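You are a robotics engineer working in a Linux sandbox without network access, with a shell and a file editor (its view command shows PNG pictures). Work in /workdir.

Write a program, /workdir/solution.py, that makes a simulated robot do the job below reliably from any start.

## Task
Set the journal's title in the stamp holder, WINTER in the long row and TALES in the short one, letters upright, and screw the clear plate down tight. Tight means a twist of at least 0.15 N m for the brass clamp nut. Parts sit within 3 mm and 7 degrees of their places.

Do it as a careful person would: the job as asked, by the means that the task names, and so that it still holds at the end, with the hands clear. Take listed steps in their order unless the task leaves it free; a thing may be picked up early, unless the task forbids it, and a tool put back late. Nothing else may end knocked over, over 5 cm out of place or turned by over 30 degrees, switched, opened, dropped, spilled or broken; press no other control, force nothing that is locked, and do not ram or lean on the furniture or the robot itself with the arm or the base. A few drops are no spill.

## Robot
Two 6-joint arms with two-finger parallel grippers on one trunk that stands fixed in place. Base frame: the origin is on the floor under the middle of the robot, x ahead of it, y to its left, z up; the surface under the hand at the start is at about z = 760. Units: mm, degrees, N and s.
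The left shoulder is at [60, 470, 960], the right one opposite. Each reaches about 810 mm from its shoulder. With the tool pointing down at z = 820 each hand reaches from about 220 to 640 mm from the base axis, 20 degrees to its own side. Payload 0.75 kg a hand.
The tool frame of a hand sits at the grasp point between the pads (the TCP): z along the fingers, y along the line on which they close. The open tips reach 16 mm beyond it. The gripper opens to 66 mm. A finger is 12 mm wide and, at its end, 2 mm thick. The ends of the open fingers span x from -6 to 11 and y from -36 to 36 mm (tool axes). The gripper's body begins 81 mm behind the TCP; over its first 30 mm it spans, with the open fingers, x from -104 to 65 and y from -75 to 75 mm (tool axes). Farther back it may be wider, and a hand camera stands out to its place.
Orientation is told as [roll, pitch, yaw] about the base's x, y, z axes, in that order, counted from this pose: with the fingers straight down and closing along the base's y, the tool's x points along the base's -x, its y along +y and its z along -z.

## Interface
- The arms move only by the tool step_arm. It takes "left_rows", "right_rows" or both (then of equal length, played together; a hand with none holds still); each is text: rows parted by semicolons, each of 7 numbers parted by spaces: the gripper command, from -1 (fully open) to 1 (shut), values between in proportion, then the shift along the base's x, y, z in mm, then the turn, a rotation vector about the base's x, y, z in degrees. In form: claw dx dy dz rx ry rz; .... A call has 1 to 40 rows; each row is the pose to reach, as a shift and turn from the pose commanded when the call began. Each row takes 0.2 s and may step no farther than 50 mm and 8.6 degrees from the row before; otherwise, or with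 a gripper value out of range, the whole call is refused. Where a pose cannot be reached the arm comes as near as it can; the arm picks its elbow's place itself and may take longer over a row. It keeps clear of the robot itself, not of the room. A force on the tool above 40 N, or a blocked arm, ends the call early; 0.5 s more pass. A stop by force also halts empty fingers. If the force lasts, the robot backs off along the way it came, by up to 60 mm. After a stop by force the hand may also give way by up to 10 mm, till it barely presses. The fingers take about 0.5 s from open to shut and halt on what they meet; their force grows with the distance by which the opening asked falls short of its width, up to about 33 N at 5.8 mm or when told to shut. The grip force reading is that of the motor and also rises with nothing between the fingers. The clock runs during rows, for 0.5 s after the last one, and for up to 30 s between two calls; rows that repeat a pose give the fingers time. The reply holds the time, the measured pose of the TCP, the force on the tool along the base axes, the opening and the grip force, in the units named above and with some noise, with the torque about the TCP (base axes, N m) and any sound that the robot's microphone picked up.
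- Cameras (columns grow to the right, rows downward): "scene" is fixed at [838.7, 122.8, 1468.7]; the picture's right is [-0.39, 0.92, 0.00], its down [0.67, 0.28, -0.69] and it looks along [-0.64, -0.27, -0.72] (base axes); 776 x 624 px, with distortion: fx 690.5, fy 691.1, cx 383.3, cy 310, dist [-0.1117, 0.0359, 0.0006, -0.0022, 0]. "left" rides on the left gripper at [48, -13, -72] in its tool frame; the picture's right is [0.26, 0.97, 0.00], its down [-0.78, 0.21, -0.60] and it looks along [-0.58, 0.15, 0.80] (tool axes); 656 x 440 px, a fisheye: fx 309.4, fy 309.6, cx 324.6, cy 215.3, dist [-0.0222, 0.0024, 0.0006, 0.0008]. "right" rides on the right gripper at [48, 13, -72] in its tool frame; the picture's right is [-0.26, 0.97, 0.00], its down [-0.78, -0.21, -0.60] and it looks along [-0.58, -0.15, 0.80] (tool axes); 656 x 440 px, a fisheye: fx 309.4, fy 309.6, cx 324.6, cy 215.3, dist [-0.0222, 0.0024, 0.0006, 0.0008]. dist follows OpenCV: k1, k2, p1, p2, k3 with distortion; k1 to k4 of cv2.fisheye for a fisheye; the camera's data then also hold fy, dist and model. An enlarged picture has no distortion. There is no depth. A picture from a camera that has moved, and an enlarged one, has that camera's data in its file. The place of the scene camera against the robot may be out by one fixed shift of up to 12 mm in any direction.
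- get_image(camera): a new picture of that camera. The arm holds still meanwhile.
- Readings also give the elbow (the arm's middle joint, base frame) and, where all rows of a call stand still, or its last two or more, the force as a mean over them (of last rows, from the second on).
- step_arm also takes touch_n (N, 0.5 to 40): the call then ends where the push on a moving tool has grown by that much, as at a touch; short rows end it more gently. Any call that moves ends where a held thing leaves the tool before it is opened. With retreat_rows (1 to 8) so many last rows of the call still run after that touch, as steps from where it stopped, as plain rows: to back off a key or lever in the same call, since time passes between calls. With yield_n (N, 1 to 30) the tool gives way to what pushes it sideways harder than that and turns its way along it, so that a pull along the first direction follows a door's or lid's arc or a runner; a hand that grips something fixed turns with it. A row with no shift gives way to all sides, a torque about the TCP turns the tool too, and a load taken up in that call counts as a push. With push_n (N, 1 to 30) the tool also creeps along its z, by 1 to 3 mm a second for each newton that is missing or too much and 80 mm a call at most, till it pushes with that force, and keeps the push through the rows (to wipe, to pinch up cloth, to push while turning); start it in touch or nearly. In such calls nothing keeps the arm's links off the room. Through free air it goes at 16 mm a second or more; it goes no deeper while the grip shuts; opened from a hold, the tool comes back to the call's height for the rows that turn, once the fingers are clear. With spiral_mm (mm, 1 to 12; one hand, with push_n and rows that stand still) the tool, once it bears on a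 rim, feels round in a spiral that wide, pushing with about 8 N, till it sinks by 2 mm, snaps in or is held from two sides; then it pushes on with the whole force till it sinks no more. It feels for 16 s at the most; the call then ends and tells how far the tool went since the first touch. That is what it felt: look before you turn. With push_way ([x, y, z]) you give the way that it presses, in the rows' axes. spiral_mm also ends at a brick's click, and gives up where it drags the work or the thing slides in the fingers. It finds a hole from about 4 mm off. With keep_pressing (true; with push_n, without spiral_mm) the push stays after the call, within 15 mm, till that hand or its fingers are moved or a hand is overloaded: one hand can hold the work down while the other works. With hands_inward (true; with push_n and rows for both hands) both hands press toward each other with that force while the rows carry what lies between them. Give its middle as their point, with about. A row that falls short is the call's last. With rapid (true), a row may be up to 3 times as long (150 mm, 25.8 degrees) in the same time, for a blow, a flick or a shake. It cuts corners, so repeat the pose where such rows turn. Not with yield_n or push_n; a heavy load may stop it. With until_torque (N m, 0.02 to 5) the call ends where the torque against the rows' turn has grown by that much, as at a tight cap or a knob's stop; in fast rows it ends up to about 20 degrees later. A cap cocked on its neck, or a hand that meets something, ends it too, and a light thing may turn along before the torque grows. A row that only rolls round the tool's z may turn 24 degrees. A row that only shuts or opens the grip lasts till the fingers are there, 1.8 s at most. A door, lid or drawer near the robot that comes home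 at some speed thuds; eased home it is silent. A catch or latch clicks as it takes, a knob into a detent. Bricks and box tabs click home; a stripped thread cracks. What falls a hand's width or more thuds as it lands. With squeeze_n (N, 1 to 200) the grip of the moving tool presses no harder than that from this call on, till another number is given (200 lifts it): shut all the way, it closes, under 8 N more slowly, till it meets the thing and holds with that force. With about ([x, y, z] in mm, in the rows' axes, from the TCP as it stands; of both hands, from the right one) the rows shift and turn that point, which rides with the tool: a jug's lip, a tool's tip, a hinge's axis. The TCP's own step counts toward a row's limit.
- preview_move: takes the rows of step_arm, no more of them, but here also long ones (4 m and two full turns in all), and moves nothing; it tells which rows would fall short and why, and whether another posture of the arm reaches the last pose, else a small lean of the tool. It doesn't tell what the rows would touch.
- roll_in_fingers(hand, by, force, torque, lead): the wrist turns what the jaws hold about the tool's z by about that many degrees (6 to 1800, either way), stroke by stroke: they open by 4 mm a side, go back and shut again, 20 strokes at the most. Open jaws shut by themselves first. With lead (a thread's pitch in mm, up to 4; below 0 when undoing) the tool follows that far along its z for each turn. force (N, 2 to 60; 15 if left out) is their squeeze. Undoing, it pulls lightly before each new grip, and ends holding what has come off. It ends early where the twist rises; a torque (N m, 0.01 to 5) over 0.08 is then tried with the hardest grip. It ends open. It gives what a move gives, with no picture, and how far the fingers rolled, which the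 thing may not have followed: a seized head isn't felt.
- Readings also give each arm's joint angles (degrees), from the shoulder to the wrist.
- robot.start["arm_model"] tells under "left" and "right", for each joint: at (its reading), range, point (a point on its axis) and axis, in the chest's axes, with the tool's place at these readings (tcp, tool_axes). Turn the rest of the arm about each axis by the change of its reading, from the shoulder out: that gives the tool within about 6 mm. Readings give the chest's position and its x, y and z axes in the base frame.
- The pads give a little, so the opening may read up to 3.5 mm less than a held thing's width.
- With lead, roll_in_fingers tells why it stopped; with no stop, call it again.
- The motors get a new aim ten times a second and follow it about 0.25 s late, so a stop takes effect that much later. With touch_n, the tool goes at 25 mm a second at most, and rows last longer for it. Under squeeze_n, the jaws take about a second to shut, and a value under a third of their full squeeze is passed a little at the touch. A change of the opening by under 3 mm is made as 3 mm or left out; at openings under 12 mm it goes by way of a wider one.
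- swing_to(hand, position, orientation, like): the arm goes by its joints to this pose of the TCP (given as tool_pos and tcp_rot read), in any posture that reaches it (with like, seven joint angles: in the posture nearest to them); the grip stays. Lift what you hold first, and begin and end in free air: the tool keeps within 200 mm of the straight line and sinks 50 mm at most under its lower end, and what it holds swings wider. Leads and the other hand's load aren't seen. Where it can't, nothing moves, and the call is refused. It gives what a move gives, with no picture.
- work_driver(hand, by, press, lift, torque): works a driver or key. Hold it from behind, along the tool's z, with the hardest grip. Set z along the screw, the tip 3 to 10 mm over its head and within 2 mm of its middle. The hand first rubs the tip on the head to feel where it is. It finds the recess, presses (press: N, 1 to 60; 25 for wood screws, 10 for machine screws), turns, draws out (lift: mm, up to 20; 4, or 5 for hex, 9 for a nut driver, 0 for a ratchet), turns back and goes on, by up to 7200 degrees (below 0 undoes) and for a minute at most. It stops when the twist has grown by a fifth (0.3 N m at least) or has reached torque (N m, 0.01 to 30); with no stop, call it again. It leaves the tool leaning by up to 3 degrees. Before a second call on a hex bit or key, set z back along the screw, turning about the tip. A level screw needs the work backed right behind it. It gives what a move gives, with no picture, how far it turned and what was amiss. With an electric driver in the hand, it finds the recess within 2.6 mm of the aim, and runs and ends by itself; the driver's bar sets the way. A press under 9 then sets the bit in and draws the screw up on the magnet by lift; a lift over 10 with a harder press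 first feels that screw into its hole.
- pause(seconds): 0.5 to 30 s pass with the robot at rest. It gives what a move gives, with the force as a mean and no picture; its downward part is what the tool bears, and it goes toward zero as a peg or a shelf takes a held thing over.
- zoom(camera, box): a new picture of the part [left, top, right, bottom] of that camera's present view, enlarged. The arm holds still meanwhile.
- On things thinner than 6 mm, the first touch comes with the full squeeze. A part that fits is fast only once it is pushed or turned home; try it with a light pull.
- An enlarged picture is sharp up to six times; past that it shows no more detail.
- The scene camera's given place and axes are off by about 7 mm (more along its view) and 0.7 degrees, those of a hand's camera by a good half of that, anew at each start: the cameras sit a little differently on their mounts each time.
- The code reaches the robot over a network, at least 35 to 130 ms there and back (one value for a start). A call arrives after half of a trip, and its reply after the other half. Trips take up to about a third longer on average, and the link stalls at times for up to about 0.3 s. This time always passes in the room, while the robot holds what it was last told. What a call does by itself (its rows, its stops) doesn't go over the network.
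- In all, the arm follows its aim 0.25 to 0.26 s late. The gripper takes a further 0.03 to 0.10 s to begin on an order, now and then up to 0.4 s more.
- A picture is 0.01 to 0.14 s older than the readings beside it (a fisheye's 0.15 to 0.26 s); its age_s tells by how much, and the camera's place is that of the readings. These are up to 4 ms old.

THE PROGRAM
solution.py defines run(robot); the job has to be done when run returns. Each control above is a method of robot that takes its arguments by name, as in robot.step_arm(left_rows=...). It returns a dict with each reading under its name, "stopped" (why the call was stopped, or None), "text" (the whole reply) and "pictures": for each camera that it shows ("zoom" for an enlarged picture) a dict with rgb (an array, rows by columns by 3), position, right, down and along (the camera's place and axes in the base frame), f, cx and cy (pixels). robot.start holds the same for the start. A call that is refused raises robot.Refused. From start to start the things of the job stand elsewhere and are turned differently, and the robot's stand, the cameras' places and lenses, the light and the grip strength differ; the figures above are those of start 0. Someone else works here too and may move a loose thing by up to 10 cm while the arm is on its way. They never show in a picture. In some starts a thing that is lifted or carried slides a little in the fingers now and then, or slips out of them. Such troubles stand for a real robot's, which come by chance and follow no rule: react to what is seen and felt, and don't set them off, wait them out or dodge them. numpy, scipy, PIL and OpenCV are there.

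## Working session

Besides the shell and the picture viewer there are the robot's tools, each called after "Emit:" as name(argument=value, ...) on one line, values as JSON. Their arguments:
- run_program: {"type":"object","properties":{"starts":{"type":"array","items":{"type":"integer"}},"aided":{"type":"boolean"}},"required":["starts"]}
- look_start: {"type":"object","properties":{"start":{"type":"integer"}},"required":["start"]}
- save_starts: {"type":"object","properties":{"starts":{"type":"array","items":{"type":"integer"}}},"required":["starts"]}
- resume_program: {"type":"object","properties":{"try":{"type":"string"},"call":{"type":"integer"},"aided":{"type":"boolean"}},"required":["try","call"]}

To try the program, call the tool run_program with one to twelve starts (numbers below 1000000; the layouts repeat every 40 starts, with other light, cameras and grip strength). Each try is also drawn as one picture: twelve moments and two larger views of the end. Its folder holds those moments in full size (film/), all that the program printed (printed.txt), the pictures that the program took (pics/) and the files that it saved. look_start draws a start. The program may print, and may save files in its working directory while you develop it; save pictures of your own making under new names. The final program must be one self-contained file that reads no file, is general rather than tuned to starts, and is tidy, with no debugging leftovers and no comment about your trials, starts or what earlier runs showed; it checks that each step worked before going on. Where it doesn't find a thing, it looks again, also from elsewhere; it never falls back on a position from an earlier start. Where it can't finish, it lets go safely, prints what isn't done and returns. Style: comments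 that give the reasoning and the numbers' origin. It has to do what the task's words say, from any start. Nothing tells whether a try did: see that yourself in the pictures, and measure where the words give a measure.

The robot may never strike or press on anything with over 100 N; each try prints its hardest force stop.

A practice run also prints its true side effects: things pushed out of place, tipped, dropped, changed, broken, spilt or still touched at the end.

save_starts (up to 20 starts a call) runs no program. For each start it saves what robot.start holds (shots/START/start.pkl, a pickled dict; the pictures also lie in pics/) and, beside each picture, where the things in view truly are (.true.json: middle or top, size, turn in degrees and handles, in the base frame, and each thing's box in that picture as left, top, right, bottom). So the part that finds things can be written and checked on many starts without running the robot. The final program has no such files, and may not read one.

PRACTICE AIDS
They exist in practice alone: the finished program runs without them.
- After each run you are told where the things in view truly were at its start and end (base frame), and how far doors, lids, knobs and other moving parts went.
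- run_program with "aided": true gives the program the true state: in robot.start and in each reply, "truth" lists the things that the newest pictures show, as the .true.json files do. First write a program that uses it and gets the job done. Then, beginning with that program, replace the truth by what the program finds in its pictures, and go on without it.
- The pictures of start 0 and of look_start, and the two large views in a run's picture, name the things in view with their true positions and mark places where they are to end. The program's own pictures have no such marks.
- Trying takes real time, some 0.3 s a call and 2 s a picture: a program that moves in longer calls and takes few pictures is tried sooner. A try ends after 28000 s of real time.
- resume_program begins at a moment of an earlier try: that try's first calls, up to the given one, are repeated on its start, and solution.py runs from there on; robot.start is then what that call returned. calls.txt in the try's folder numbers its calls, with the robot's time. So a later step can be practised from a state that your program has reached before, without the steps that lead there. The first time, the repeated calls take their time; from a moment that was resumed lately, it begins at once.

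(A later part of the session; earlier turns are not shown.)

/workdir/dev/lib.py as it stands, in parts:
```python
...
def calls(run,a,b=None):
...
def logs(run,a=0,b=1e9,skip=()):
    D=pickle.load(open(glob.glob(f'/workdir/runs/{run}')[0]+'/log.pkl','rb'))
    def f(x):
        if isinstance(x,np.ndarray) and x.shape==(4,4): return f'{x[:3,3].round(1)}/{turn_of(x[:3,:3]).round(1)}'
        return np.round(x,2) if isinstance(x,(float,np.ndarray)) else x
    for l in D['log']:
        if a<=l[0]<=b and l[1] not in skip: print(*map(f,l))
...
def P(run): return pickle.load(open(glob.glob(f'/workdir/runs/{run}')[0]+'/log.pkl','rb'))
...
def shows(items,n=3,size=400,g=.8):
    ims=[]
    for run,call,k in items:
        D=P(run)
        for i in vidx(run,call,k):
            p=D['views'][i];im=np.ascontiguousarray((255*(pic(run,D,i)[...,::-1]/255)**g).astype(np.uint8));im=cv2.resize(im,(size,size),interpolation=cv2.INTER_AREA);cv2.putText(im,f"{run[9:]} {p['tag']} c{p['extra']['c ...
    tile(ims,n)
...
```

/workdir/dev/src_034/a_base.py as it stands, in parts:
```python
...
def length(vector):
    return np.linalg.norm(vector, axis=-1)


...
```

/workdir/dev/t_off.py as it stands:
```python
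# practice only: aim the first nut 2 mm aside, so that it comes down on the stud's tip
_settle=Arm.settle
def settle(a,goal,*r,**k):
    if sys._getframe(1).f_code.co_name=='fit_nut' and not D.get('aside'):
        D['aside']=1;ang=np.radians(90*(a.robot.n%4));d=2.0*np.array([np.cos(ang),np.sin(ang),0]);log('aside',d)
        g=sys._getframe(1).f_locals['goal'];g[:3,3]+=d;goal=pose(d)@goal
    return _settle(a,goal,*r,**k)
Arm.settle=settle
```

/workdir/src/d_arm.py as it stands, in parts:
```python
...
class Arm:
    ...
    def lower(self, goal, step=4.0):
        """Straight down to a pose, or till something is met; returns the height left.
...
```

Emit:
run_program(starts=[338,320,322,328,333,336,341,346,350,353,355,359])

```text
start 338: the program ran to its end; ended at 2454 s after 1222 calls; force stops 0; side effects: none; picture: runs/039_start338/film.png
truly, at the start (base frame, mm): letter a stamp middle [476.0, -15.0, 781.0], turned -108.0 degrees; letter e stamp middle [416.0, -15.0, 787.0], turned -90.0 degrees; letter e stamp middle [416.0, -49.0, 787.0], turned -90.0 degrees; letter i stamp middle [449.0, 67.0, 781.0], turned -31.0 degrees; letter l stamp middle [444.0, -43.0, 781.0], turned -177.0 degrees; letter n stamp middle [370.0, 53.0, 787.0], turned 93.0 degrees; letter r stamp middle [324.0, 53.0, 787.0], turned -90.0 degrees; letter s stamp middle [324.0, 19.0, 787.0], turned -90.0 degrees; letter t stamp middle [324.0, -15.0, 787.0], turned -90.0 degrees; letter t stamp middle [324.0, -49.0, 787.0], turned -90.0 degrees; letter w stamp middle [324.0, -83.0, 787.0], turned -90.0 degrees; clear clamp plate middle [386.0, -470.0, 779.0], turned -94.0 degrees; brass clamp nut middle [314.0, -440.0, 775.0], turned 117.0 degrees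; brass clamp nut middle [318.0, -501.0, 775.0], turned -94.0 degrees; letter d stamp middle [416.0, 19.0, 787.0], turned -90.0 degrees; letter o stamp middle [370.0, -49.0, 787.0], turned -90.0 degrees
truly, at the end (base frame, mm): letter a stamp middle [421.0, -224.0, 789.0], turned -90.0 degrees; letter e stamp middle [421.0, -258.0, 789.0], turned -90.0 degrees; letter e stamp middle [458.0, -267.0, 789.0], turned -90.0 degrees; letter i stamp middle [458.0, -216.0, 789.0], turned -91.0 degrees; letter l stamp middle [422.0, -242.0, 789.0], turned -90.0 degrees; letter n stamp middle [458.0, -233.0, 789.0], turned -90.0 degrees; letter r stamp middle [458.0, -284.0, 789.0], turned -90.0 degrees; letter s stamp middle [421.0, -276.0, 789.0], turned -90.0 degrees; letter t stamp middle [422.0, -207.0, 789.0], turned -90.0 degrees; letter t stamp middle [457.0, -250.0, 789.0], turned -90.0 degrees; letter w stamp middle [458.0, -199.0, 789.0], turned -90.0 degrees; clear clamp plate middle [441.0, -240.0, 813.0], turned 90.0 degrees; brass clamp nut middle [439.0, -317.0, 824.0], turned -26.0 degrees; brass clamp nut middle [351.0, -487.0, 775.0], turned -59.0 degrees; small parts board middle [358.0, -468.0, 768.0], turned -94.0 degrees; stamp holder middle [440.0, -241.0, 793.0], turned -90.0 degrees
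truly, parts that move: journal cover turns from 0 (shut) to 192 (open) degrees: -0 at the start, -0 to -0 on the way, -0 at the end; front leaf of the bethlehem card turns from 0 (shut) to 180 (open) degrees: -0 at the start, -0 to -0 on the way, -0 at the end
Trouble: a nut is not where it should be.
Trouble: the right arm did not get there: stopped in row 7 (right hand): the held thing left the tool; the commanded pose is now the measured one.
Trouble: a nut is not where it should be.
Trouble: a nut is not where it should be.
Trouble: a nut is not where it should be.
Trouble: a nut is not where it should be.
Not done: screwing the plate down tight.

start 320: the program ran to its end; ended at 2189 s after 1144 calls; force stops 0; side effects: none; picture: runs/039_start320/film.png
truly, at the start (base frame, mm): letter a stamp middle [446.0, 147.0, 781.0], turned -137.0 degrees; letter e stamp middle [487.0, 72.0, 781.0], turned 144.0 degrees; letter e stamp middle [416.0, 51.0, 787.0], turned -90.0 degrees; letter i stamp middle [370.0, 153.0, 787.0], turned -90.0 degrees; letter l stamp middle [448.0, 89.0, 767.0], turned 92.0 degrees; letter n stamp middle [370.0, 119.0, 787.0], turned -85.0 degrees; letter r stamp middle [324.0, 153.0, 787.0], turned -90.0 degrees; letter s stamp middle [324.0, 119.0, 787.0], turned -90.0 degrees; letter t stamp middle [324.0, 85.0, 787.0], turned -90.0 degrees; letter t stamp middle [324.0, 51.0, 787.0], turned -90.0 degrees; letter w stamp middle [324.0, 17.0, 787.0], turned -90.0 degrees; clear clamp plate middle [406.0, -358.0, 779.0], turned -86.0 degrees; brass clamp nut middle [325.0, -346.0, 775.0], turned -117.0 degrees; brass clamp nut middle [338.0, -418.0, 775.0], turned -139.0 degrees; stamp holder middle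 [440.0, -140.0, 793.0], turned -90.0 degrees; letter d stamp middle [416.0, 119.0, 787.0], turned -90.0 degrees
truly, at the end (base frame, mm): letter a stamp middle [426.0, -120.0, 789.0], turned -92.0 degrees; letter e stamp middle [425.0, -154.0, 789.0], turned -93.0 degrees; letter e stamp middle [460.0, -164.0, 789.0], turned -93.0 degrees; letter i stamp middle [462.0, -113.0, 789.0], turned -93.0 degrees; letter l stamp middle [425.0, -137.0, 789.0], turned -93.0 degrees; letter n stamp middle [462.0, -130.0, 789.0], turned -93.0 degrees; letter r stamp middle [459.0, -182.0, 789.0], turned -93.0 degrees; letter s stamp middle [424.0, -171.0, 789.0], turned -93.0 degrees; letter t stamp middle [460.0, -148.0, 789.0], turned -93.0 degrees; letter t stamp middle [427.0, -103.0, 789.0], turned -93.0 degrees; letter w stamp middle [463.0, -96.0, 789.0], turned -93.0 degrees; clear clamp plate middle [443.0, -138.0, 813.0], turned 87.0 degrees; brass clamp nut middle [439.0, -214.0, 823.0], turned -126.0 degrees; brass clamp nut middle [447.0, -62.0, 823.0], turned 180.0 degrees; small parts board middle [378.0, -360.0, 768.0], turned -86.0 degrees; letter d stamp middle [416.0, 119.0, 787.0], turned -90.0 degrees
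truly, parts that move: journal cover turns from 0 (shut) to 192 (open) degrees: -0 at the start, -0 to -0 on the way, -0 at the end; front leaf of the bethlehem card turns from 0 (shut) to 180 (open) degrees: -0 at the start, -0 to -0 on the way, -0 at the end
Trouble: the right arm did not get there: stopped in row 4 (right hand): the held thing left the tool; the commanded pose is now the measured one.
The title is set, and clamped with 0.24 and 0.27 N m.

start 322: the program ran to its end; ended at 2141 s after 1151 calls; force stops 0; side effects: none; picture: runs/039_start322/film.png
truly, at the start (base frame, mm): letter a stamp middle [412.0, 162.0, 787.0], turned -85.0 degrees; letter e stamp middle [417.0, 94.0, 787.0], turned -85.0 degrees; letter e stamp middle [420.0, 60.0, 787.0], turned -85.0 degrees; letter i stamp middle [366.0, 158.0, 787.0], turned -85.0 degrees; letter l stamp middle [475.0, 52.0, 781.0], turned -162.0 degrees; letter n stamp middle [372.0, 91.0, 787.0], turned -85.0 degrees; letter r stamp middle [320.0, 155.0, 787.0], turned -85.0 degrees; letter s stamp middle [323.0, 121.0, 787.0], turned -85.0 degrees; letter t stamp middle [326.0, 87.0, 787.0], turned -85.0 degrees; letter t stamp middle [328.0, 53.0, 787.0], turned -85.0 degrees; letter w stamp middle [318.0, -12.0, 781.0], turned 8.0 degrees; clear clamp plate middle [387.0, -356.0, 779.0], turned -88.0 degrees; brass clamp nut middle [460.0, -359.0, 767.0], turned -91.0 degrees; brass clamp nut middle [317.0, -443.0, 775.0], turned 80.0 degrees; stamp holder middle [440.0, -140.0, 793.0], turned -90.0 degrees; letter p stamp middle [377.0, 23.0, 787.0], turned -85.0 degrees
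truly, at the end (base frame, mm): letter a stamp middle [430.0, -121.0, 789.0], turned -96.0 degrees; letter e stamp middle [462.0, -167.0, 789.0], turned -95.0 degrees; letter e stamp middle [427.0, -155.0, 789.0], turned -95.0 degrees; letter i stamp middle [467.0, -115.0, 789.0], turned -95.0 degrees; letter l stamp middle [429.0, -138.0, 789.0], turned -95.0 degrees; letter n stamp middle [465.0, -133.0, 789.0], turned -95.0 degrees; letter r stamp middle [461.0, -184.0, 789.0], turned -95.0 degrees; letter s stamp middle [425.0, -172.0, 789.0], turned -95.0 degrees; letter t stamp middle [432.0, -103.0, 789.0], turned -95.0 degrees; letter t stamp middle [464.0, -149.0, 789.0], turned -95.0 degrees; letter w stamp middle [468.0, -98.0, 789.0], turned -96.0 degrees; clear clamp plate middle [446.0, -139.0, 813.0], turned 85.0 degrees; brass clamp nut middle [454.0, -64.0, 822.0], turned 103.0 degrees; brass clamp nut middle [440.0, -215.0, 823.0], turned 47.0 degrees; small parts board middle [359.0, -357.0, 768.0], turned -88.0 degrees; letter d stamp middle [415.0, 128.0, 787.0], turned -86.0 degrees
truly, parts that move: journal cover turns from 0 (shut) to 192 (open) degrees: -0 at the start, -0 to -0 on the way, -0 at the end; third journal page turns from 0 (shut) to 178 (open) degrees: -0 at the start, -0 to -0 on the way, -0 at the end; front leaf of the bethlehem card turns from 0 (shut) to 180 (open) degrees: -0 at the start, -0 to -0 on the way, -0 at the end
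The title is set, and clamped with 0.25 and 0.28 N m.

start 328: the program ran to its end; ended at 2280 s after 1281 calls; force stops 1, the hardest at 49 N; side effects: none; picture: runs/039_start328/film.png
truly, at the start (base frame, mm): letter a stamp middle [407.0, 64.0, 787.0], turned -89.0 degrees; letter e stamp middle [481.0, -19.0, 781.0], turned 157.0 degrees; letter e stamp middle [447.0, -24.0, 781.0], turned 67.0 degrees; letter i stamp middle [361.0, 63.0, 787.0], turned -89.0 degrees; letter l stamp middle [362.0, 29.0, 787.0], turned -89.0 degrees; letter n stamp middle [362.0, -5.0, 787.0], turned -89.0 degrees; letter r stamp middle [315.0, 63.0, 787.0], turned -89.0 degrees; letter s stamp middle [316.0, 29.0, 787.0], turned -89.0 degrees; letter t stamp middle [316.0, -5.0, 787.0], turned -89.0 degrees; letter t stamp middle [316.0, -39.0, 787.0], turned -89.0 degrees; letter w stamp middle [317.0, -73.0, 787.0], turned -89.0 degrees; clear clamp plate middle [383.0, -476.0, 779.0], turned -93.0 degrees; brass clamp nut middle [319.0, -438.0, 775.0], turned -93.0 degrees; brass clamp nut middle [316.0, -508.0, 775.0], turned -93.0 degrees; letter d stamp middle [408.0, 30.0, 787.0], turned -89.0 degrees; letter o stamp middle [362.0, -39.0, 787.0], turned -89.0 degrees
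truly, at the end (base frame, mm): letter a stamp middle [422.0, -223.0, 789.0], turned -89.0 degrees; letter e stamp middle [422.0, -257.0, 789.0], turned -90.0 degrees; letter e stamp middle [459.0, -266.0, 789.0], turned -90.0 degrees; letter i stamp middle [458.0, -215.0, 789.0], turned -90.0 degrees; letter l stamp middle [422.0, -240.0, 789.0], turned -90.0 degrees; letter n stamp middle [458.0, -232.0, 789.0], turned -90.0 degrees; letter r stamp middle [459.0, -283.0, 789.0], turned -90.0 degrees; letter s stamp middle [423.0, -275.0, 789.0], turned -89.0 degrees; letter t stamp middle [422.0, -206.0, 789.0], turned -90.0 degrees; letter t stamp middle [458.0, -249.0, 789.0], turned -90.0 degrees; letter w stamp middle [458.0, -197.0, 789.0], turned -90.0 degrees; clear clamp plate middle [440.0, -240.0, 813.0], turned 90.0 degrees; brass clamp nut middle [440.0, -164.0, 822.0], turned 85.0 degrees; brass clamp nut middle [441.0, -316.0, 823.0], turned -137.0 degrees; small parts board middle [357.0, -474.0, 768.0], turned -93.0 degrees; stamp holder middle [441.0, -240.0, 793.0], turned -90.0 degrees
truly, parts that move: journal cover turns from 0 (shut) to 192 (open) degrees: -0 at the start, -0 to -0 on the way, -0 at the end; third journal page turns from 0 (shut) to 178 (open) degrees: -0 at the start, -0 to -0 on the way, -0 at the end; front leaf of the bethlehem card turns from 0 (shut) to 180 (open) degrees: -0 at the start, -0 to -0 on the way, -0 at the end
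Trouble: a nut does not go onto its stud.
Trouble: a nut is not where it should be.
The title is set, and clamped with 0.26 and 0.28 N m.

start 333: the program ran to its end; ended at 2052 s after 1123 calls; force stops 0; side effects: none; picture: runs/039_start333/film.png
truly, at the start (base frame, mm): letter a stamp middle [449.0, -13.0, 781.0], turned -48.0 degrees; letter e stamp middle [416.0, -15.0, 787.0], turned -90.0 degrees; letter e stamp middle [416.0, -49.0, 787.0], turned -90.0 degrees; letter i stamp middle [370.0, 53.0, 787.0], turned -90.0 degrees; letter l stamp middle [370.0, 19.0, 787.0], turned -90.0 degrees; letter n stamp middle [499.0, 55.0, 781.0], turned -143.0 degrees; letter r stamp middle [324.0, 53.0, 787.0], turned -90.0 degrees; letter s stamp middle [324.0, 19.0, 787.0], turned -90.0 degrees; letter t stamp middle [324.0, -15.0, 787.0], turned -90.0 degrees; letter t stamp middle [324.0, -49.0, 787.0], turned -90.0 degrees; letter w stamp middle [317.0, -124.0, 767.0], turned -123.0 degrees; clear clamp plate middle [388.0, -475.0, 779.0], turned -90.0 degrees; brass clamp nut middle [475.0, -444.0, 767.0], turned -29.0 degrees; brass clamp nut middle [325.0, -439.0, 775.0], turned -72.0 degrees; letter d stamp middle [416.0, 19.0, 787.0], turned -90.0 degrees; letter o stamp middle [370.0, -49.0, 787.0], turned -90.0 degrees
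truly, at the end (base frame, mm): letter a stamp middle [423.0, -223.0, 789.0], turned -92.0 degrees; letter e stamp middle [422.0, -257.0, 789.0], turned -92.0 degrees; letter e stamp middle [457.0, -267.0, 789.0], turned -91.0 degrees; letter i stamp middle [459.0, -215.0, 789.0], turned -92.0 degrees; letter l stamp middle [422.0, -240.0, 789.0], turned -92.0 degrees; letter n stamp middle [458.0, -232.0, 789.0], turned -92.0 degrees; letter r stamp middle [456.0, -284.0, 789.0], turned -92.0 degrees; letter s stamp middle [420.0, -275.0, 789.0], turned -92.0 degrees; letter t stamp middle [423.0, -206.0, 789.0], turned -92.0 degrees; letter t stamp middle [458.0, -250.0, 789.0], turned -91.0 degrees; letter w stamp middle [459.0, -198.0, 789.0], turned -92.0 degrees; clear clamp plate middle [439.0, -241.0, 813.0], turned 88.0 degrees; brass clamp nut middle [442.0, -165.0, 822.0], turned -172.0 degrees; brass clamp nut middle [437.0, -317.0, 823.0], turned -131.0 degrees; small parts board middle [360.0, -475.0, 768.0], turned -90.0 degrees; stamp holder middle [440.0, -241.0, 793.0], turned -92.0 degrees
truly, parts that move: journal cover turns from 0 (shut) to 192 (open) degrees: -0 at the start, -0 to -0 on the way, -0 at the end; front leaf of the bethlehem card turns from 0 (shut) to 180 (open) degrees: -0 at the start, -0 to -0 on the way, -0 at the end
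The title is set, and clamped with 0.28 and 0.27 N m.

start 336: the program ran to its end; ended at 1776 s after 956 calls; force stops 0; side effects: none; picture: runs/039_start336/film.png
truly, at the start (base frame, mm): letter a stamp middle [416.0, 53.0, 787.0], turned -90.0 degrees; letter e stamp middle [416.0, -15.0, 787.0], turned -90.0 degrees; letter e stamp middle [416.0, -49.0, 787.0], turned -90.0 degrees; letter i stamp middle [370.0, 53.0, 787.0], turned -90.0 degrees; letter l stamp middle [370.0, 19.0, 787.0], turned -90.0 degrees; letter n stamp middle [445.0, 30.0, 781.0], turned 103.0 degrees; letter r stamp middle [460.0, -22.0, 781.0], turned -90.0 degrees; letter s stamp middle [324.0, 19.0, 787.0], turned -90.0 degrees; letter t stamp middle [324.0, -15.0, 787.0], turned -90.0 degrees; letter t stamp middle [324.0, -49.0, 787.0], turned -90.0 degrees; letter w stamp middle [324.0, -83.0, 787.0], turned -90.0 degrees; clear clamp plate middle [391.0, -472.0, 779.0], turned -88.0 degrees; brass clamp nut middle [324.0, -439.0, 775.0], turned -88.0 degrees; brass clamp nut middle [334.0, -545.0, 775.0], turned 128.0 degrees; letter d stamp middle [416.0, 19.0, 787.0], turned -90.0 degrees; letter o stamp middle [370.0, -49.0, 787.0], turned -90.0 degrees
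truly, at the end (base frame, mm): letter a stamp middle [423.0, -225.0, 789.0], turned -91.0 degrees; letter e stamp middle [422.0, -260.0, 789.0], turned -91.0 degrees; letter e stamp middle [459.0, -269.0, 789.0], turned -91.0 degrees; letter i stamp middle [459.0, -218.0, 789.0], turned -91.0 degrees; letter l stamp middle [423.0, -243.0, 789.0], turned -91.0 degrees; letter n stamp middle [459.0, -234.0, 789.0], turned -91.0 degrees; letter r stamp middle [458.0, -286.0, 789.0], turned -91.0 degrees; letter s stamp middle [422.0, -277.0, 789.0], turned -91.0 degrees; letter t stamp middle [424.0, -208.0, 789.0], turned -91.0 degrees; letter t stamp middle [459.0, -252.0, 789.0], turned -91.0 degrees; letter w stamp middle [460.0, -200.0, 789.0], turned -91.0 degrees; clear clamp plate middle [440.0, -243.0, 813.0], turned 89.0 degrees; brass clamp nut middle [442.0, -167.0, 822.0], turned 169.0 degrees; brass clamp nut middle [440.0, -319.0, 823.0], turned -154.0 degrees; small parts board middle [363.0, -473.0, 768.0], turned -88.0 degrees; stamp holder middle [441.0, -243.0, 793.0], turned -91.0 degrees
truly, parts that move: journal cover turns from 0 (shut) to 192 (open) degrees: -0 at the start, -0 to -0 on the way, -0 at the end; front leaf of the bethlehem card turns from 0 (shut) to 180 (open) degrees: -0 at the start, -0 to -0 on the way, -0 at the end
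The title is set, and clamped with 0.26 and 0.30 N m.

start 341: the program ran to its end; ended at 2040 s after 1094 calls; force stops 0; side effects: none; picture: runs/039_start341/film.png
truly, at the start (base frame, mm): letter a stamp middle [416.0, 53.0, 787.0], turned -90.0 degrees; letter e stamp middle [416.0, -15.0, 787.0], turned -90.0 degrees; letter e stamp middle [482.0, -45.0, 781.0], turned 1.0 degrees; letter i stamp middle [370.0, 53.0, 787.0], turned -90.0 degrees; letter l stamp middle [370.0, 19.0, 787.0], turned -90.0 degrees; letter n stamp middle [370.0, -15.0, 787.0], turned -90.0 degrees; letter r stamp middle [324.0, 53.0, 787.0], turned -90.0 degrees; letter s stamp middle [324.0, 19.0, 787.0], turned -90.0 degrees; letter t stamp middle [471.0, 46.0, 767.0], turned 81.0 degrees; letter t stamp middle [446.0, -12.0, 781.0], turned 15.0 degrees; letter w stamp middle [274.0, -11.0, 767.0], turned -28.0 degrees; clear clamp plate middle [374.0, -482.0, 779.0], turned -84.0 degrees; brass clamp nut middle [446.0, -441.0, 767.0], turned -68.0 degrees; brass clamp nut middle [316.0, -555.0, 775.0], turned 35.0 degrees; letter d stamp middle [416.0, 19.0, 787.0], turned -90.0 degrees; letter o stamp middle [370.0, -49.0, 787.0], turned -90.0 degrees
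truly, at the end (base frame, mm): letter a stamp middle [422.0, -223.0, 789.0], turned -90.0 degrees; letter e stamp middle [423.0, -257.0, 789.0], turned -89.0 degrees; letter e stamp middle [459.0, -265.0, 789.0], turned -89.0 degrees; letter i stamp middle [458.0, -214.0, 789.0], turned -89.0 degrees; letter l stamp middle [422.0, -241.0, 789.0], turned -89.0 degrees; letter n stamp middle [458.0, -232.0, 789.0], turned -89.0 degrees; letter r stamp middle [459.0, -283.0, 789.0], turned -89.0 degrees; letter s stamp middle [423.0, -275.0, 789.0], turned -89.0 degrees; letter t stamp middle [422.0, -206.0, 789.0], turned -89.0 degrees; letter t stamp middle [459.0, -249.0, 789.0], turned -89.0 degrees; letter w stamp middle [458.0, -197.0, 789.0], turned -89.0 degrees; clear clamp plate middle [440.0, -241.0, 813.0], turned 91.0 degrees; brass clamp nut middle [440.0, -164.0, 822.0], turned 121.0 degrees; brass clamp nut middle [442.0, -316.0, 823.0], turned -13.0 degrees; small parts board middle [346.0, -485.0, 768.0], turned -84.0 degrees; stamp holder middle [441.0, -240.0, 793.0], turned -89.0 degrees
truly, parts that move: journal cover turns from 0 (shut) to 192 (open) degrees: -0 at the start, -0 to -0 on the way, -0 at the end; front leaf of the bethlehem card turns from 0 (shut) to 180 (open) degrees: -0 at the start, -0 to -0 on the way, -0 at the end
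The title is set, and clamped with 0.25 and 0.25 N m.

start 346: the program ran to its end; ended at 2132 s after 1163 calls; force stops 0; side effects: none; picture: runs/039_start346/film.png
truly, at the start (base frame, mm): letter a stamp middle [416.0, 153.0, 787.0], turned -90.0 degrees; letter e stamp middle [467.0, 83.0, 781.0], turned 116.0 degrees; letter e stamp middle [416.0, 51.0, 787.0], turned -90.0 degrees; letter i stamp middle [449.0, 135.0, 781.0], turned 140.0 degrees; letter l stamp middle [370.0, 119.0, 787.0], turned -90.0 degrees; letter n stamp middle [370.0, 85.0, 787.0], turned -90.0 degrees; letter r stamp middle [499.0, 72.0, 781.0], turned -20.0 degrees; letter s stamp middle [324.0, 119.0, 787.0], turned -90.0 degrees; letter t stamp middle [324.0, 85.0, 787.0], turned -90.0 degrees; letter t stamp middle [324.0, 51.0, 787.0], turned -90.0 degrees; letter w stamp middle [299.0, 208.0, 767.0], turned 27.0 degrees; clear clamp plate middle [389.0, -383.0, 779.0], turned -92.0 degrees; brass clamp nut middle [324.0, -346.0, 775.0], turned -92.0 degrees; brass clamp nut middle [313.0, -402.0, 775.0], turned 174.0 degrees; letter o stamp middle [370.0, 51.0, 787.0], turned -90.0 degrees; letter p stamp middle [370.0, 17.0, 787.0], turned -90.0 degrees
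truly, at the end (base frame, mm): letter a stamp middle [425.0, -125.0, 789.0], turned -92.0 degrees; letter e stamp middle [424.0, -159.0, 789.0], turned -92.0 degrees; letter e stamp middle [460.0, -169.0, 789.0], turned -92.0 degrees; letter i stamp middle [462.0, -117.0, 789.0], turned -92.0 degrees; letter l stamp middle [425.0, -142.0, 789.0], turned -92.0 degrees; letter n stamp middle [462.0, -134.0, 789.0], turned -92.0 degrees; letter r stamp middle [459.0, -186.0, 789.0], turned -92.0 degrees; letter s stamp middle [424.0, -176.0, 789.0], turned -92.0 degrees; letter t stamp middle [461.0, -152.0, 789.0], turned -92.0 degrees; letter t stamp middle [426.0, -108.0, 789.0], turned -92.0 degrees; letter w stamp middle [463.0, -100.0, 789.0], turned -92.0 degrees; clear clamp plate middle [442.0, -143.0, 813.0], turned 88.0 degrees; brass clamp nut middle [446.0, -66.0, 822.0], turned 101.0 degrees; brass clamp nut middle [440.0, -218.0, 823.0], turned 176.0 degrees; small parts board middle [361.0, -382.0, 768.0], turned -92.0 degrees; letter d stamp middle [416.0, 119.0, 787.0], turned -90.0 degrees
truly, parts that move: journal cover turns from 0 (shut) to 192 (open) degrees: -0 at the start, -0 to -0 on the way, -0 at the end; third journal page turns from 0 (shut) to 178 (open) degrees: -0 at the start, -0 to -0 on the way, -0 at the end; front leaf of the bethlehem card turns from 0 (shut) to 180 (open) degrees: -0 at the start, -0 to -0 on the way, -0 at the end
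The title is set, and clamped with 0.26 and 0.28 N m.

start 350: the program ran to its end; ended at 2174 s after 1169 calls; force stops 0; side effects: none; picture: runs/039_start350/film.png
truly, at the start (base frame, mm): letter a stamp middle [401.0, 161.0, 787.0], turned -78.0 degrees; letter e stamp middle [448.0, 158.0, 781.0], turned -94.0 degrees; letter e stamp middle [422.0, 61.0, 787.0], turned -78.0 degrees; letter i stamp middle [356.0, 152.0, 787.0], turned -78.0 degrees; letter l stamp middle [363.0, 118.0, 787.0], turned -78.0 degrees; letter n stamp middle [464.0, 104.0, 767.0], turned -39.0 degrees; letter r stamp middle [457.0, 53.0, 781.0], turned 7.0 degrees; letter s stamp middle [311.0, 142.0, 787.0], turned 19.0 degrees; letter t stamp middle [325.0, 75.0, 787.0], turned -78.0 degrees; letter t stamp middle [332.0, 42.0, 787.0], turned -78.0 degrees; letter w stamp middle [299.0, -3.0, 781.0], turned -84.0 degrees; clear clamp plate middle [379.0, -380.0, 779.0], turned -94.0 degrees; brass clamp nut middle [446.0, -418.0, 767.0], turned 157.0 degrees; brass clamp nut middle [309.0, -371.0, 775.0], turned -87.0 degrees; stamp holder middle [440.0, -140.0, 793.0], turned -90.0 degrees; letter p stamp middle [384.0, 18.0, 787.0], turned -78.0 degrees
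truly, at the end (base frame, mm): letter a stamp middle [423.0, -122.0, 789.0], turned -91.0 degrees; letter e stamp middle [458.0, -165.0, 789.0], turned -91.0 degrees; letter e stamp middle [422.0, -156.0, 789.0], turned -91.0 degrees; letter i stamp middle [459.0, -114.0, 789.0], turned -91.0 degrees; letter l stamp middle [422.0, -139.0, 789.0], turned -91.0 degrees; letter n stamp middle [459.0, -131.0, 789.0], turned -91.0 degrees; letter r stamp middle [458.0, -183.0, 789.0], turned -91.0 degrees; letter s stamp middle [422.0, -173.0, 789.0], turned -91.0 degrees; letter t stamp middle [423.0, -105.0, 789.0], turned -91.0 degrees; letter t stamp middle [458.0, -148.0, 789.0], turned -92.0 degrees; letter w stamp middle [459.0, -97.0, 789.0], turned -92.0 degrees; clear clamp plate middle [440.0, -139.0, 813.0], turned 88.0 degrees; brass clamp nut middle [443.0, -63.0, 822.0], turned -37.0 degrees; brass clamp nut middle [439.0, -215.0, 823.0], turned -118.0 degrees; small parts board middle [351.0, -378.0, 768.0], turned -94.0 degrees; letter d stamp middle [408.0, 127.0, 787.0], turned -78.0 degrees
truly, parts that move: journal cover turns from 0 (shut) to 192 (open) degrees: -0 at the start, -0 to -0 on the way, -0 at the end; third journal page turns from 0 (shut) to 178 (open) degrees: -0 at the start, -0 to -0 on the way, -0 at the end; front leaf of the bethlehem card turns from 0 (shut) to 180 (open) degrees: -0 at the start, -0 to -0 on the way, -0 at the end
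The title is set, and clamped with 0.25 and 0.27 N m.

start 353: the program ran to its end; ended at 2295 s after 1277 calls; force stops 0; side effects: none; picture: runs/039_start353/film.png
truly, at the start (base frame, mm): letter a stamp middle [416.0, 203.0, 787.0], turned -90.0 degrees; letter e stamp middle [469.0, 132.0, 781.0], turned -101.0 degrees; letter e stamp middle [461.0, 105.0, 781.0], turned 92.0 degrees; letter i stamp middle [370.0, 203.0, 787.0], turned -90.0 degrees; letter l stamp middle [446.0, 211.0, 781.0], turned 71.0 degrees; letter n stamp middle [370.0, 135.0, 787.0], turned -90.0 degrees; letter r stamp middle [324.0, 203.0, 787.0], turned -90.0 degrees; letter s stamp middle [324.0, 169.0, 787.0], turned -90.0 degrees; letter t stamp middle [500.0, 114.0, 781.0], turned -40.0 degrees; letter t stamp middle [324.0, 101.0, 787.0], turned -90.0 degrees; letter w stamp middle [349.0, -19.0, 781.0], turned -24.0 degrees; clear clamp plate middle [393.0, -320.0, 779.0], turned -88.0 degrees; brass clamp nut middle [474.0, -328.0, 767.0], turned -157.0 degrees; brass clamp nut middle [309.0, -307.0, 775.0], turned -31.0 degrees; letter d stamp middle [416.0, 169.0, 787.0], turned -90.0 degrees; letter p stamp middle [370.0, 67.0, 787.0], turned -90.0 degrees
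truly, at the end (base frame, mm): letter a stamp middle [410.0, -77.0, 789.0], turned -83.0 degrees; letter e stamp middle [450.0, -115.0, 789.0], turned -83.0 degrees; letter e stamp middle [414.0, -111.0, 789.0], turned -83.0 degrees; letter i stamp middle [444.0, -65.0, 789.0], turned -83.0 degrees; letter l stamp middle [411.0, -94.0, 789.0], turned -83.0 degrees; letter n stamp middle [447.0, -82.0, 789.0], turned -83.0 degrees; letter r stamp middle [452.0, -132.0, 789.0], turned -83.0 degrees; letter s stamp middle [416.0, -128.0, 789.0], turned -83.0 degrees; letter t stamp middle [407.0, -60.0, 789.0], turned -83.0 degrees; letter t stamp middle [449.0, -98.0, 789.0], turned -83.0 degrees; letter w stamp middle [442.0, -48.0, 789.0], turned -83.0 degrees; clear clamp plate middle [429.0, -91.0, 813.0], turned 97.0 degrees; brass clamp nut middle [420.0, -17.0, 822.0], turned -20.0 degrees; brass clamp nut middle [439.0, -168.0, 824.0], turned 48.0 degrees; small parts board middle [365.0, -321.0, 768.0], turned -88.0 degrees; letter d stamp middle [416.0, 169.0, 787.0], turned -90.0 degrees
truly, parts that move: journal cover turns from 0 (shut) to 192 (open) degrees: -0 at the start, -0 to -0 on the way, -0 at the end; front leaf of the bethlehem card turns from 0 (shut) to 180 (open) degrees: -0 at the start, -0 to -0 on the way, -0 at the end
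The title is set, and clamped with 0.26 and 0.25 N m.

start 355: the program ran to its end; ended at 1822 s after 1033 calls; force stops 0; side effects: none; picture: runs/039_start355/film.png
truly, at the start (base frame, mm): letter a stamp middle [393.0, 105.0, 787.0], turned -91.0 degrees; letter e stamp middle [392.0, 37.0, 787.0], turned -91.0 degrees; letter e stamp middle [392.0, 3.0, 787.0], turned -91.0 degrees; letter i stamp middle [347.0, 105.0, 787.0], turned -91.0 degrees; letter l stamp middle [450.0, 49.0, 767.0], turned -80.0 degrees; letter n stamp middle [498.0, 8.0, 781.0], turned -92.0 degrees; letter r stamp middle [301.0, 106.0, 787.0], turned -91.0 degrees; letter s stamp middle [300.0, 72.0, 787.0], turned -91.0 degrees; letter t stamp middle [300.0, 38.0, 787.0], turned -91.0 degrees; letter t stamp middle [300.0, 4.0, 787.0], turned -91.0 degrees; letter w stamp middle [308.0, -61.0, 781.0], turned -92.0 degrees; clear clamp plate middle [388.0, -425.0, 779.0], turned -90.0 degrees; brass clamp nut middle [465.0, -484.0, 767.0], turned -100.0 degrees; brass clamp nut middle [318.0, -442.0, 775.0], turned 78.0 degrees; letter d stamp middle [392.0, 71.0, 787.0], turned -91.0 degrees; letter o stamp middle [346.0, 3.0, 787.0], turned -91.0 degrees
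truly, at the end (base frame, mm): letter a stamp middle [422.0, -172.0, 789.0], turned -91.0 degrees; letter e stamp middle [421.0, -206.0, 789.0], turned -90.0 degrees; letter e stamp middle [458.0, -215.0, 789.0], turned -90.0 degrees; letter i stamp middle [458.0, -164.0, 789.0], turned -90.0 degrees; letter l stamp middle [422.0, -189.0, 789.0], turned -90.0 degrees; letter n stamp middle [458.0, -181.0, 789.0], turned -90.0 degrees; letter r stamp middle [457.0, -232.0, 789.0], turned -90.0 degrees; letter s stamp middle [422.0, -223.0, 789.0], turned -90.0 degrees; letter t stamp middle [422.0, -155.0, 789.0], turned -91.0 degrees; letter t stamp middle [458.0, -198.0, 789.0], turned -90.0 degrees; letter w stamp middle [458.0, -146.0, 789.0], turned -90.0 degrees; clear clamp plate middle [439.0, -189.0, 813.0], turned 89.0 degrees; brass clamp nut middle [440.0, -113.0, 822.0], turned 114.0 degrees; brass clamp nut middle [439.0, -265.0, 823.0], turned 39.0 degrees; small parts board middle [360.0, -425.0, 768.0], turned -90.0 degrees; stamp holder middle [440.0, -189.0, 793.0], turned -90.0 degrees
truly, parts that move: journal cover turns from 0 (shut) to 192 (open) degrees: -0 at the start, -0 to -0 on the way, -0 at the end; front leaf of the bethlehem card turns from 0 (shut) to 180 (open) degrees: -0 at the start, -0 to -0 on the way, -0 at the end
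The title is set, and clamped with 0.23 and 0.27 N m.

start 359: the program ran to its end; ended at 2376 s after 1254 calls; force stops 0; side effects: none; picture: runs/039_start359/film.png
truly, at the start (base frame, mm): letter a stamp middle [400.0, 155.0, 787.0], turned -89.0 degrees; letter e stamp middle [402.0, 87.0, 787.0], turned -89.0 degrees; letter e stamp middle [402.0, 53.0, 787.0], turned -89.0 degrees; letter i stamp middle [354.0, 154.0, 787.0], turned -89.0 degrees; letter l stamp middle [445.0, 132.0, 781.0], turned 164.0 degrees; letter n stamp middle [356.0, 86.0, 787.0], turned -89.0 degrees; letter r stamp middle [308.0, 153.0, 787.0], turned -89.0 degrees; letter s stamp middle [309.0, 119.0, 787.0], turned -89.0 degrees; letter t stamp middle [446.0, 56.0, 781.0], turned -137.0 degrees; letter t stamp middle [478.0, 55.0, 781.0], turned -6.0 degrees; letter w stamp middle [311.0, 17.0, 787.0], turned -89.0 degrees; clear clamp plate middle [388.0, -375.0, 779.0], turned -90.0 degrees; brass clamp nut middle [319.0, -383.0, 775.0], turned -117.0 degrees; brass clamp nut middle [460.0, -420.0, 767.0], turned -110.0 degrees; letter o stamp middle [356.0, 52.0, 787.0], turned -89.0 degrees; letter p stamp middle [357.0, 18.0, 787.0], turned -89.0 degrees
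truly, at the end (base frame, mm): letter a stamp middle [426.0, -121.0, 789.0], turned -92.0 degrees; letter e stamp middle [425.0, -155.0, 789.0], turned -92.0 degrees; letter e stamp middle [460.0, -165.0, 789.0], turned -92.0 degrees; letter i stamp middle [462.0, -114.0, 789.0], turned -92.0 degrees; letter l stamp middle [425.0, -139.0, 789.0], turned -92.0 degrees; letter n stamp middle [461.0, -131.0, 789.0], turned -92.0 degrees; letter r stamp middle [459.0, -183.0, 789.0], turned -92.0 degrees; letter s stamp middle [424.0, -172.0, 789.0], turned -92.0 degrees; letter t stamp middle [461.0, -148.0, 789.0], turned -92.0 degrees; letter t stamp middle [426.0, -104.0, 789.0], turned -93.0 degrees; letter w stamp middle [463.0, -97.0, 789.0], turned -92.0 degrees; clear clamp plate middle [444.0, -138.0, 813.0], turned 88.0 degrees; brass clamp nut middle [440.0, -215.0, 822.0], turned 10.0 degrees; brass clamp nut middle [446.0, -63.0, 823.0], turned -51.0 degrees; small parts board middle [360.0, -375.0, 768.0], turned -90.0 degrees; letter d stamp middle [401.0, 121.0, 787.0], turned -89.0 degrees
truly, parts that move: journal cover turns from 0 (shut) to 192 (open) degrees: -0 at the start, -0 to -0 on the way, -0 at the end; third journal page turns from 0 (shut) to 178 (open) degrees: -0 at the start, -0 to -0 on the way, -0 at the end; front leaf of the bethlehem card turns from 0 (shut) to 180 (open) degrees: -0 at the start, -0 to -0 on the way, -0 at the end
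Trouble: a nut is not where it should be.
The title is set, and clamped with 0.27 and 0.29 N m.
```

```bash
cd /workdir/dev; cp solution_037.py ../solution.py; cat > t_n3.py <<'E'
from lib import *
for d in sorted(glob.glob('/workdir/runs/%s_start*/log.pkl'%sys.argv[1])):
    r=d.split('/')[-2];D=P(r);o=[]
    for l in D['log']:
        if l[1]=='nut left': o.append('[%d] L%.1f g%.1f r%d %s'%(l[0],l[2],l[3],l[4],l[5][:2,3].round(1)))
        if l[1]=='aside': o.append('aside%s'%l[2][:2].round())
        if l[1]=='trouble': o.append('[%d] T:%s'%(l[0],l[2][:24]))
    print(r,*o,sep=' | ')
E
python3 t_n3.py 039
```

```text
039_start320 | [681] T:the right arm did not ge | aside[0. 2.] | [789] L4.9 g7.0 r0 [-1.4  0.1] | [938] L4.8 g6.8 r0 [0.3 0. ]
039_start322 | aside[-2.  0.] | [740] L6.2 g6.3 r0 [-0.9 -2. ] | [883] L12.2 g10.8 r0 [2.1 0.1] | [888] L12.0 g10.7 r2 [1.6 0.1] | [895] L7.5 g7.5 r3 [-0.3 -0.7]
039_start328 | aside[-0. -2.] | [580] L10.4 g10.5 r0 [2.3 0.7] | [585] L10.1 g10.5 r2 [2.1 1.9] | [590] L10.4 g10.4 r3 [ 2.2 -0.2] | [607] L10.6 g10.3 r0 [0.9 0.5] | [612] L10.3 g10.4 r2 [0.1 2. ] | [617] L10.4 g10.2 r3 [-0.4  3.1] | [635] L10.6 g10.8 r0 [-0.9  0.7] | [640] L10.3 g10.1 r2 [0.3 1.6] | [645] L11.0 g11.0 r3 [-1.1  1.4] | [646] T:a nut does not go onto i | [774] L7.2 g7.7 r0 [-0.9 -0.6] | [911] L10.0 g10.2 r0 [-0.1  0.4] | [916] T:a nut is not where it sh | [1061] L6.2 g6.9 r0 [-0.3 -0.7]
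039_start333 | aside[-0. -2.] | [650] L10.7 g11.1 r0 [2.8 0.5] | [655] L10.2 g10.8 r2 [1.7 3. ] | [660] L10.5 g11.0 r3 [1.5 1.2] | [679] L11.2 g11.0 r0 [-0.1  1.6] | [684] L11.1 g10.8 r2 [0.2 0.5] | [689] L11.1 g11.0 r3 [-0.2  1.7] | [706] L6.7 g6.5 r0 [-0.5 -0.5] | [883] L10.5 g9.4 r0 [1.7 0.1] | [888] L10.5 g9.1 r2 [ 1.7 -0.1] | [895] L6.3 g6.3 r3 [-0.9  1.1]
039_start336 | aside[-2.  0.] | [586] L6.9 g7.1 r0 [-0.7 -0.5] | [745] L5.6 g6.2 r0 [-0.3  0.5]
039_start338 | aside[-0. -2.] | [554] L10.3 g11.1 r0 [2.6 0.3] | [559] L10.2 g11.0 r2 [1.9 1.3] | [567] L5.8 g6.2 r3 [ 0.4 -0.6] | [685] T:a nut is not where it sh | [797] T:the right arm did not ge | [902] T:a nut is not where it sh | [1005] T:a nut is not where it sh | [1112] T:a nut is not where it sh | [1218] T:a nut is not where it sh
039_start341 | aside[2. 0.] | [671] L10.0 g11.2 r0 [-0.2  2.4] | [676] L10.2 g11.7 r2 [0.4 2.7] | [681] L9.9 g11.5 r3 [-0.6  3.3] | [699] L6.1 g6.8 r0 [-0.9 -0.1] | [854] L7.3 g7.3 r0 [-0.5  1. ]
039_start346 | aside[-0. -2.] | [750] L10.7 g10.4 r0 [2.1 0.7] | [755] L10.7 g10.2 r2 [2.8 0.6] | [760] L10.9 g10.7 r3 [2.7 0.9] | [778] L6.2 g6.2 r0 [-0.2 -0.7] | [925] L4.6 g5.8 r0 [-0.3  0.2]
039_start350 | aside[0. 2.] | [767] L7.2 g7.1 r0 [-1.4 -0.1] | [921] L7.1 g7.5 r0 [-0.7  0.4]
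039_start353 | aside[0. 2.] | [864] L3.7 g4.9 r0 [-0.6  1.1] | [997] L11.3 g11.0 r0 [ 0.7 -0. ] | [1006] L8.0 g8.6 r2 [0.8 0.7] | [1010] L4.9 g5.6 r3 [0.6 0.2]
039_start355 | aside[-0. -2.] | [617] L10.0 g10.3 r0 [ 3.  -0.8] | [622] L9.8 g10.0 r2 [2.2 1.3] | [627] L9.8 g10.0 r3 [ 3.1 -0.2] | [646] L5.3 g6.4 r0 [-1.1 -0.3] | [797] L5.3 g5.6 r0 [ 0.4 -0.3]
039_start359 | [695] T:a nut is not where it sh | aside[2. 0.] | [802] L10.3 g10.5 r0 [0.4 1.8] | [807] L10.3 g10.7 r2 [0.1 2.3] | [812] L10.4 g11.0 r3 [0.  2.5] | [830] L6.0 g6.5 r0 [-0.7  0. ] | [980] L12.0 g11.5 r0 [ 0.7 -0.7] | [985] L10.6 g10.2 r2 [ 0.5 -0.7] | [991] L10.2 g9.6 r3 [-0.  -0.5] | [1010] L7.5 g8.6 r0 [-0.6  0.1] | [1016] L7.9 g8.9 r2 [-0.1 -0.2] | [1020] L5.0 g6.0 r3 [-0.2 -0.5]
```

```bash
cd /workdir/dev; cat > t.py <<'E'
from lib import *
D=P('039_start328')
for c in D['calls']:
    if c[2].get('stopped') or 'force' in c[3][:200].lower() and 'stop' in c[3][:200].lower(): print(c[0],c[1],c[5],c[2].get('stopped'),c[3][:300])
import re
mx=sorted(((length(np.array(c[2]['right_ft_force'])),c[0],c[5][:3]) for c in D['calls'] if 'right_ft_force' in c[2]),reverse=True)[:5];print(mx)
calls('039_start328',900,925)
logs('039_start338',660,1000,skip=('stroke','gap','holder'))
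shows([('039_start338',685,3),('039_start338',797,2),('039_start338',902,1),('039_start328',916,3)],3,400)
E
python3 t.py; grep -i -n "stop" ../runs/039_start328/calls.txt | head
```

```text
933 step_arm ['glide', 'lower', 'withdraw'] stopped in row 3 (right hand): the force on the tool passed its limit at 49 N (the readings are from after the stop); the commanded pose is now the measured one time: 1644.1
left_tool_pos: [304.9, 366.5, 959.6]
left_tcp_rot: [1.9, -1.9, 0.3]
left_ft_force: [-0.4, -0.3, 1.1]
left_torque: [0.01, -0.01, 0.02]
left_gripper_width: 65.9
left_finger_force: 0.1
left_joint angles: [24.8, -14.6, 0.0, 125.3, -2.7, 68.4, 26.1]
left_elbow: [43.9, 478.1, 1265.2]
right_to
[(np.float64(37.05455437594682), 663, ['glide', 'lower', 'withdraw']), (np.float64(25.876243931451874), 932, ['glide', 'lower', 'withdraw']), (np.float64(23.80126047082381), 662, ['glide', 'lower', 'withdraw']), (np.float64(20.851139057615054), 930, ['glide', 'lower', 'withdraw']), (np.float64(18.845158529447293), 661, ['glide', 'lower', 'withdraw'])]
900 step 1601.3 glide/travel/fit_nut l [301.  361.9 960. ] d[ 1. -0. -0.] rot0.1 w65.9 F[0.8, -0.2, -0.3] r [ 436.4 -163.2  881.4] d[-0.5  0.5  0.2] rot0.2 w22.7 F[-3.3, -2.9, -1.3] 
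901 step 1603.4 glide/settle/settle r [ 437.  -163.5  856.8] d[0.  0.3 0.6] rot0.1 w22.7 F[1.2, 1.5, 0.2] 
902 step 1604.6 glide/lower/fit_nut r [ 436.3 -164.2  853.4] d[-0.6 -0.4  0.2] rot0.1 w22.7 F[4.8, 2.3, -0.6] 
903 step 1605.7 glide/lower/fit_nut r [ 435.8 -164.3  850. ] d[-1.1 -0.6 -0.2] rot0.1 w22.7 F[-0.5, -1.3, -1.6] 
904 step 1606.9 glide/lower/fit_nut r [ 436.1 -164.4  846. ] d[-0.9 -0.6 -1.3] rot0.1 w22.7 F[0.9, 1.4, -1.4] 
905 step 1608.0 glide/lower/fit_nut r [ 435.7 -164.4  843. ] d[-1.3 -0.6 -1.2] rot0.2 w22.7 F[4.0, 1.5, -3.4] 
906 step 1609.2 glide/lower/fit_nut 
907 step 1610.4 glide/lower/fit_nut r [ 436.  -164.1  843. ] d[-0.9 -0.3  4.7] rot0.3 w22.7 F[-0.1, -1.4, 4.1] 
908 step 1611.6 glide/lower/fit_nut 
909 step 1612.3 lower/fit_nut/screw r [ 436.2 -163.9  845.6] d[-0.8 -0.1  3.3] rot0.3 w22.7 F[-6.1, -4.5, -1.6] 
911 zoom  fit_nut/screw/clamp 
912 step 1616.8 glide/stir/fit_nut r [ 436.5 -161.7  843.9] d[-0.4  2.1  5.1] rot0.4 w22.3 F[-2.7, -1.5, 3.3] 
913 step 1618.0 glide/lower/fit_nut r [ 436.4 -161.5  843.6] d[-0.5  2.3  7.7] rot0.7 w22.1 F[-2.1, -1.2, 10.1] 
914 step 1618.7 lower/fit_nut/screw r [ 435.5 -162.1  843.7] d[-1.4  1.7  0.6] rot0.4 w22.1 F[-3.0, -1.7, -1.2] 
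916 zoom  fit_nut/screw/clamp 
917 step 1626.2 glide/travel/withdraw r [ 319.5 -440.1  819.4] d[-0.7 -0.1  0.9] rot0.4 w22.1 F[-0.2, 0.2, -0.6] 
918 swin 1627.0 swing/renew_command/travel r [ 320.3 -439.8  819.4] d[0.1 0.2 0.9] rot0.2 w22.1 F[0.0, -0.1, 1.1] 
919 step 1628.1 glide/lower/withdraw r [ 318.7 -440.3  815.1] d[-1.5 -0.3 -0.4] rot0.5 w22.1 F[-1.8, -0.3, -3.4] 
920 step 1629.3 glide/lower/withdraw r [ 319.2 -439.4  812.8] d[-1.   0.6  0.3] rot0.2 w22.1 F[-0.2, -0.7, -0.3] 
921 step 1630.4 glide/lower/withdraw r [ 318.8 -439.6  809.9] d[-1.4  0.4  0.4] rot0.3 w22.1 F[-1.9, -1.8, -2.6] 
922 step 1631.6 glide/lower/withdraw r [ 319.1 -439.8  807.6] d[-1.1  0.2  1.1] rot0.1 w22.1 F[-3.3, -1.3, -0.8] 
923 step 1632.7 glide/lower/withdraw r [ 318.7 -439.1  804.8] d[-1.5  0.9  1.3] rot0.2 w22.1 F[0.3, 0.4, -0.2] 
924 step 1633.9 glide/lower/withdraw r [ 319.5 -439.1  801.6] d[-0.7  0.9  1.1] rot0.3 w22.1 F[-4.0, -0.5, 0.3] 
925 step 1635.0 glide/lower/withdraw r [ 319.7 -440.5  798.1] d[-0.6 -0.6  0.6] rot0.3 w22.1 F[-3.4, 0.3, 0.1] 
675 nut 0.82 [-0.14 -0.4  -0.  ]
679 begin screw -76.0 791.2 1259.6
682 begin fit_nut -76.0 791.2 1265.5
685 trouble a nut is not where it should be
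685 begin withdraw 791.2 1272.6
688 begin survey 791.2 1278.8
764 begin screw 76.0 1346.0 1458.3
767 nut 0.88 [-0.02  0.06 -2.71]
777 nut 0.86 [ 0.37 -0.82  0.28]
782 begin screw -76.0 1346.0 1488.6
785 begin fit_nut -76.0 1346.0 1494.5
788 nut 0.79 [-2.1   0.44  4.23]
797 trouble the right arm did not get there: stopped in row 7 (right hand): the held thing left the tool; the commanded pose is now the measured one
797 begin withdraw 1346.0 1516.4
800 begin survey 1346.0 1522.0
876 begin screw 76.0 1582.8 1687.7
880 nut 0.89 [-0.   -0.2  -2.28]
889 nut 0.85 [ 0.69 -0.54  0.28]
895 begin screw -76.0 1582.8 1720.4
899 begin fit_nut -76.0 1582.8 1727.1
902 trouble a nut is not where it should be
902 begin withdraw 1582.8 1734.0
905 begin survey 1582.8 1740.0
981 begin screw 76.0 1812.6 1911.2
985 nut 0.9 [ 0.38 -0.23 -2.97]
994 nut 0.88 [ 0.24 -0.6   0.19]
998 begin screw -76.0 1812.6 1939.2
```

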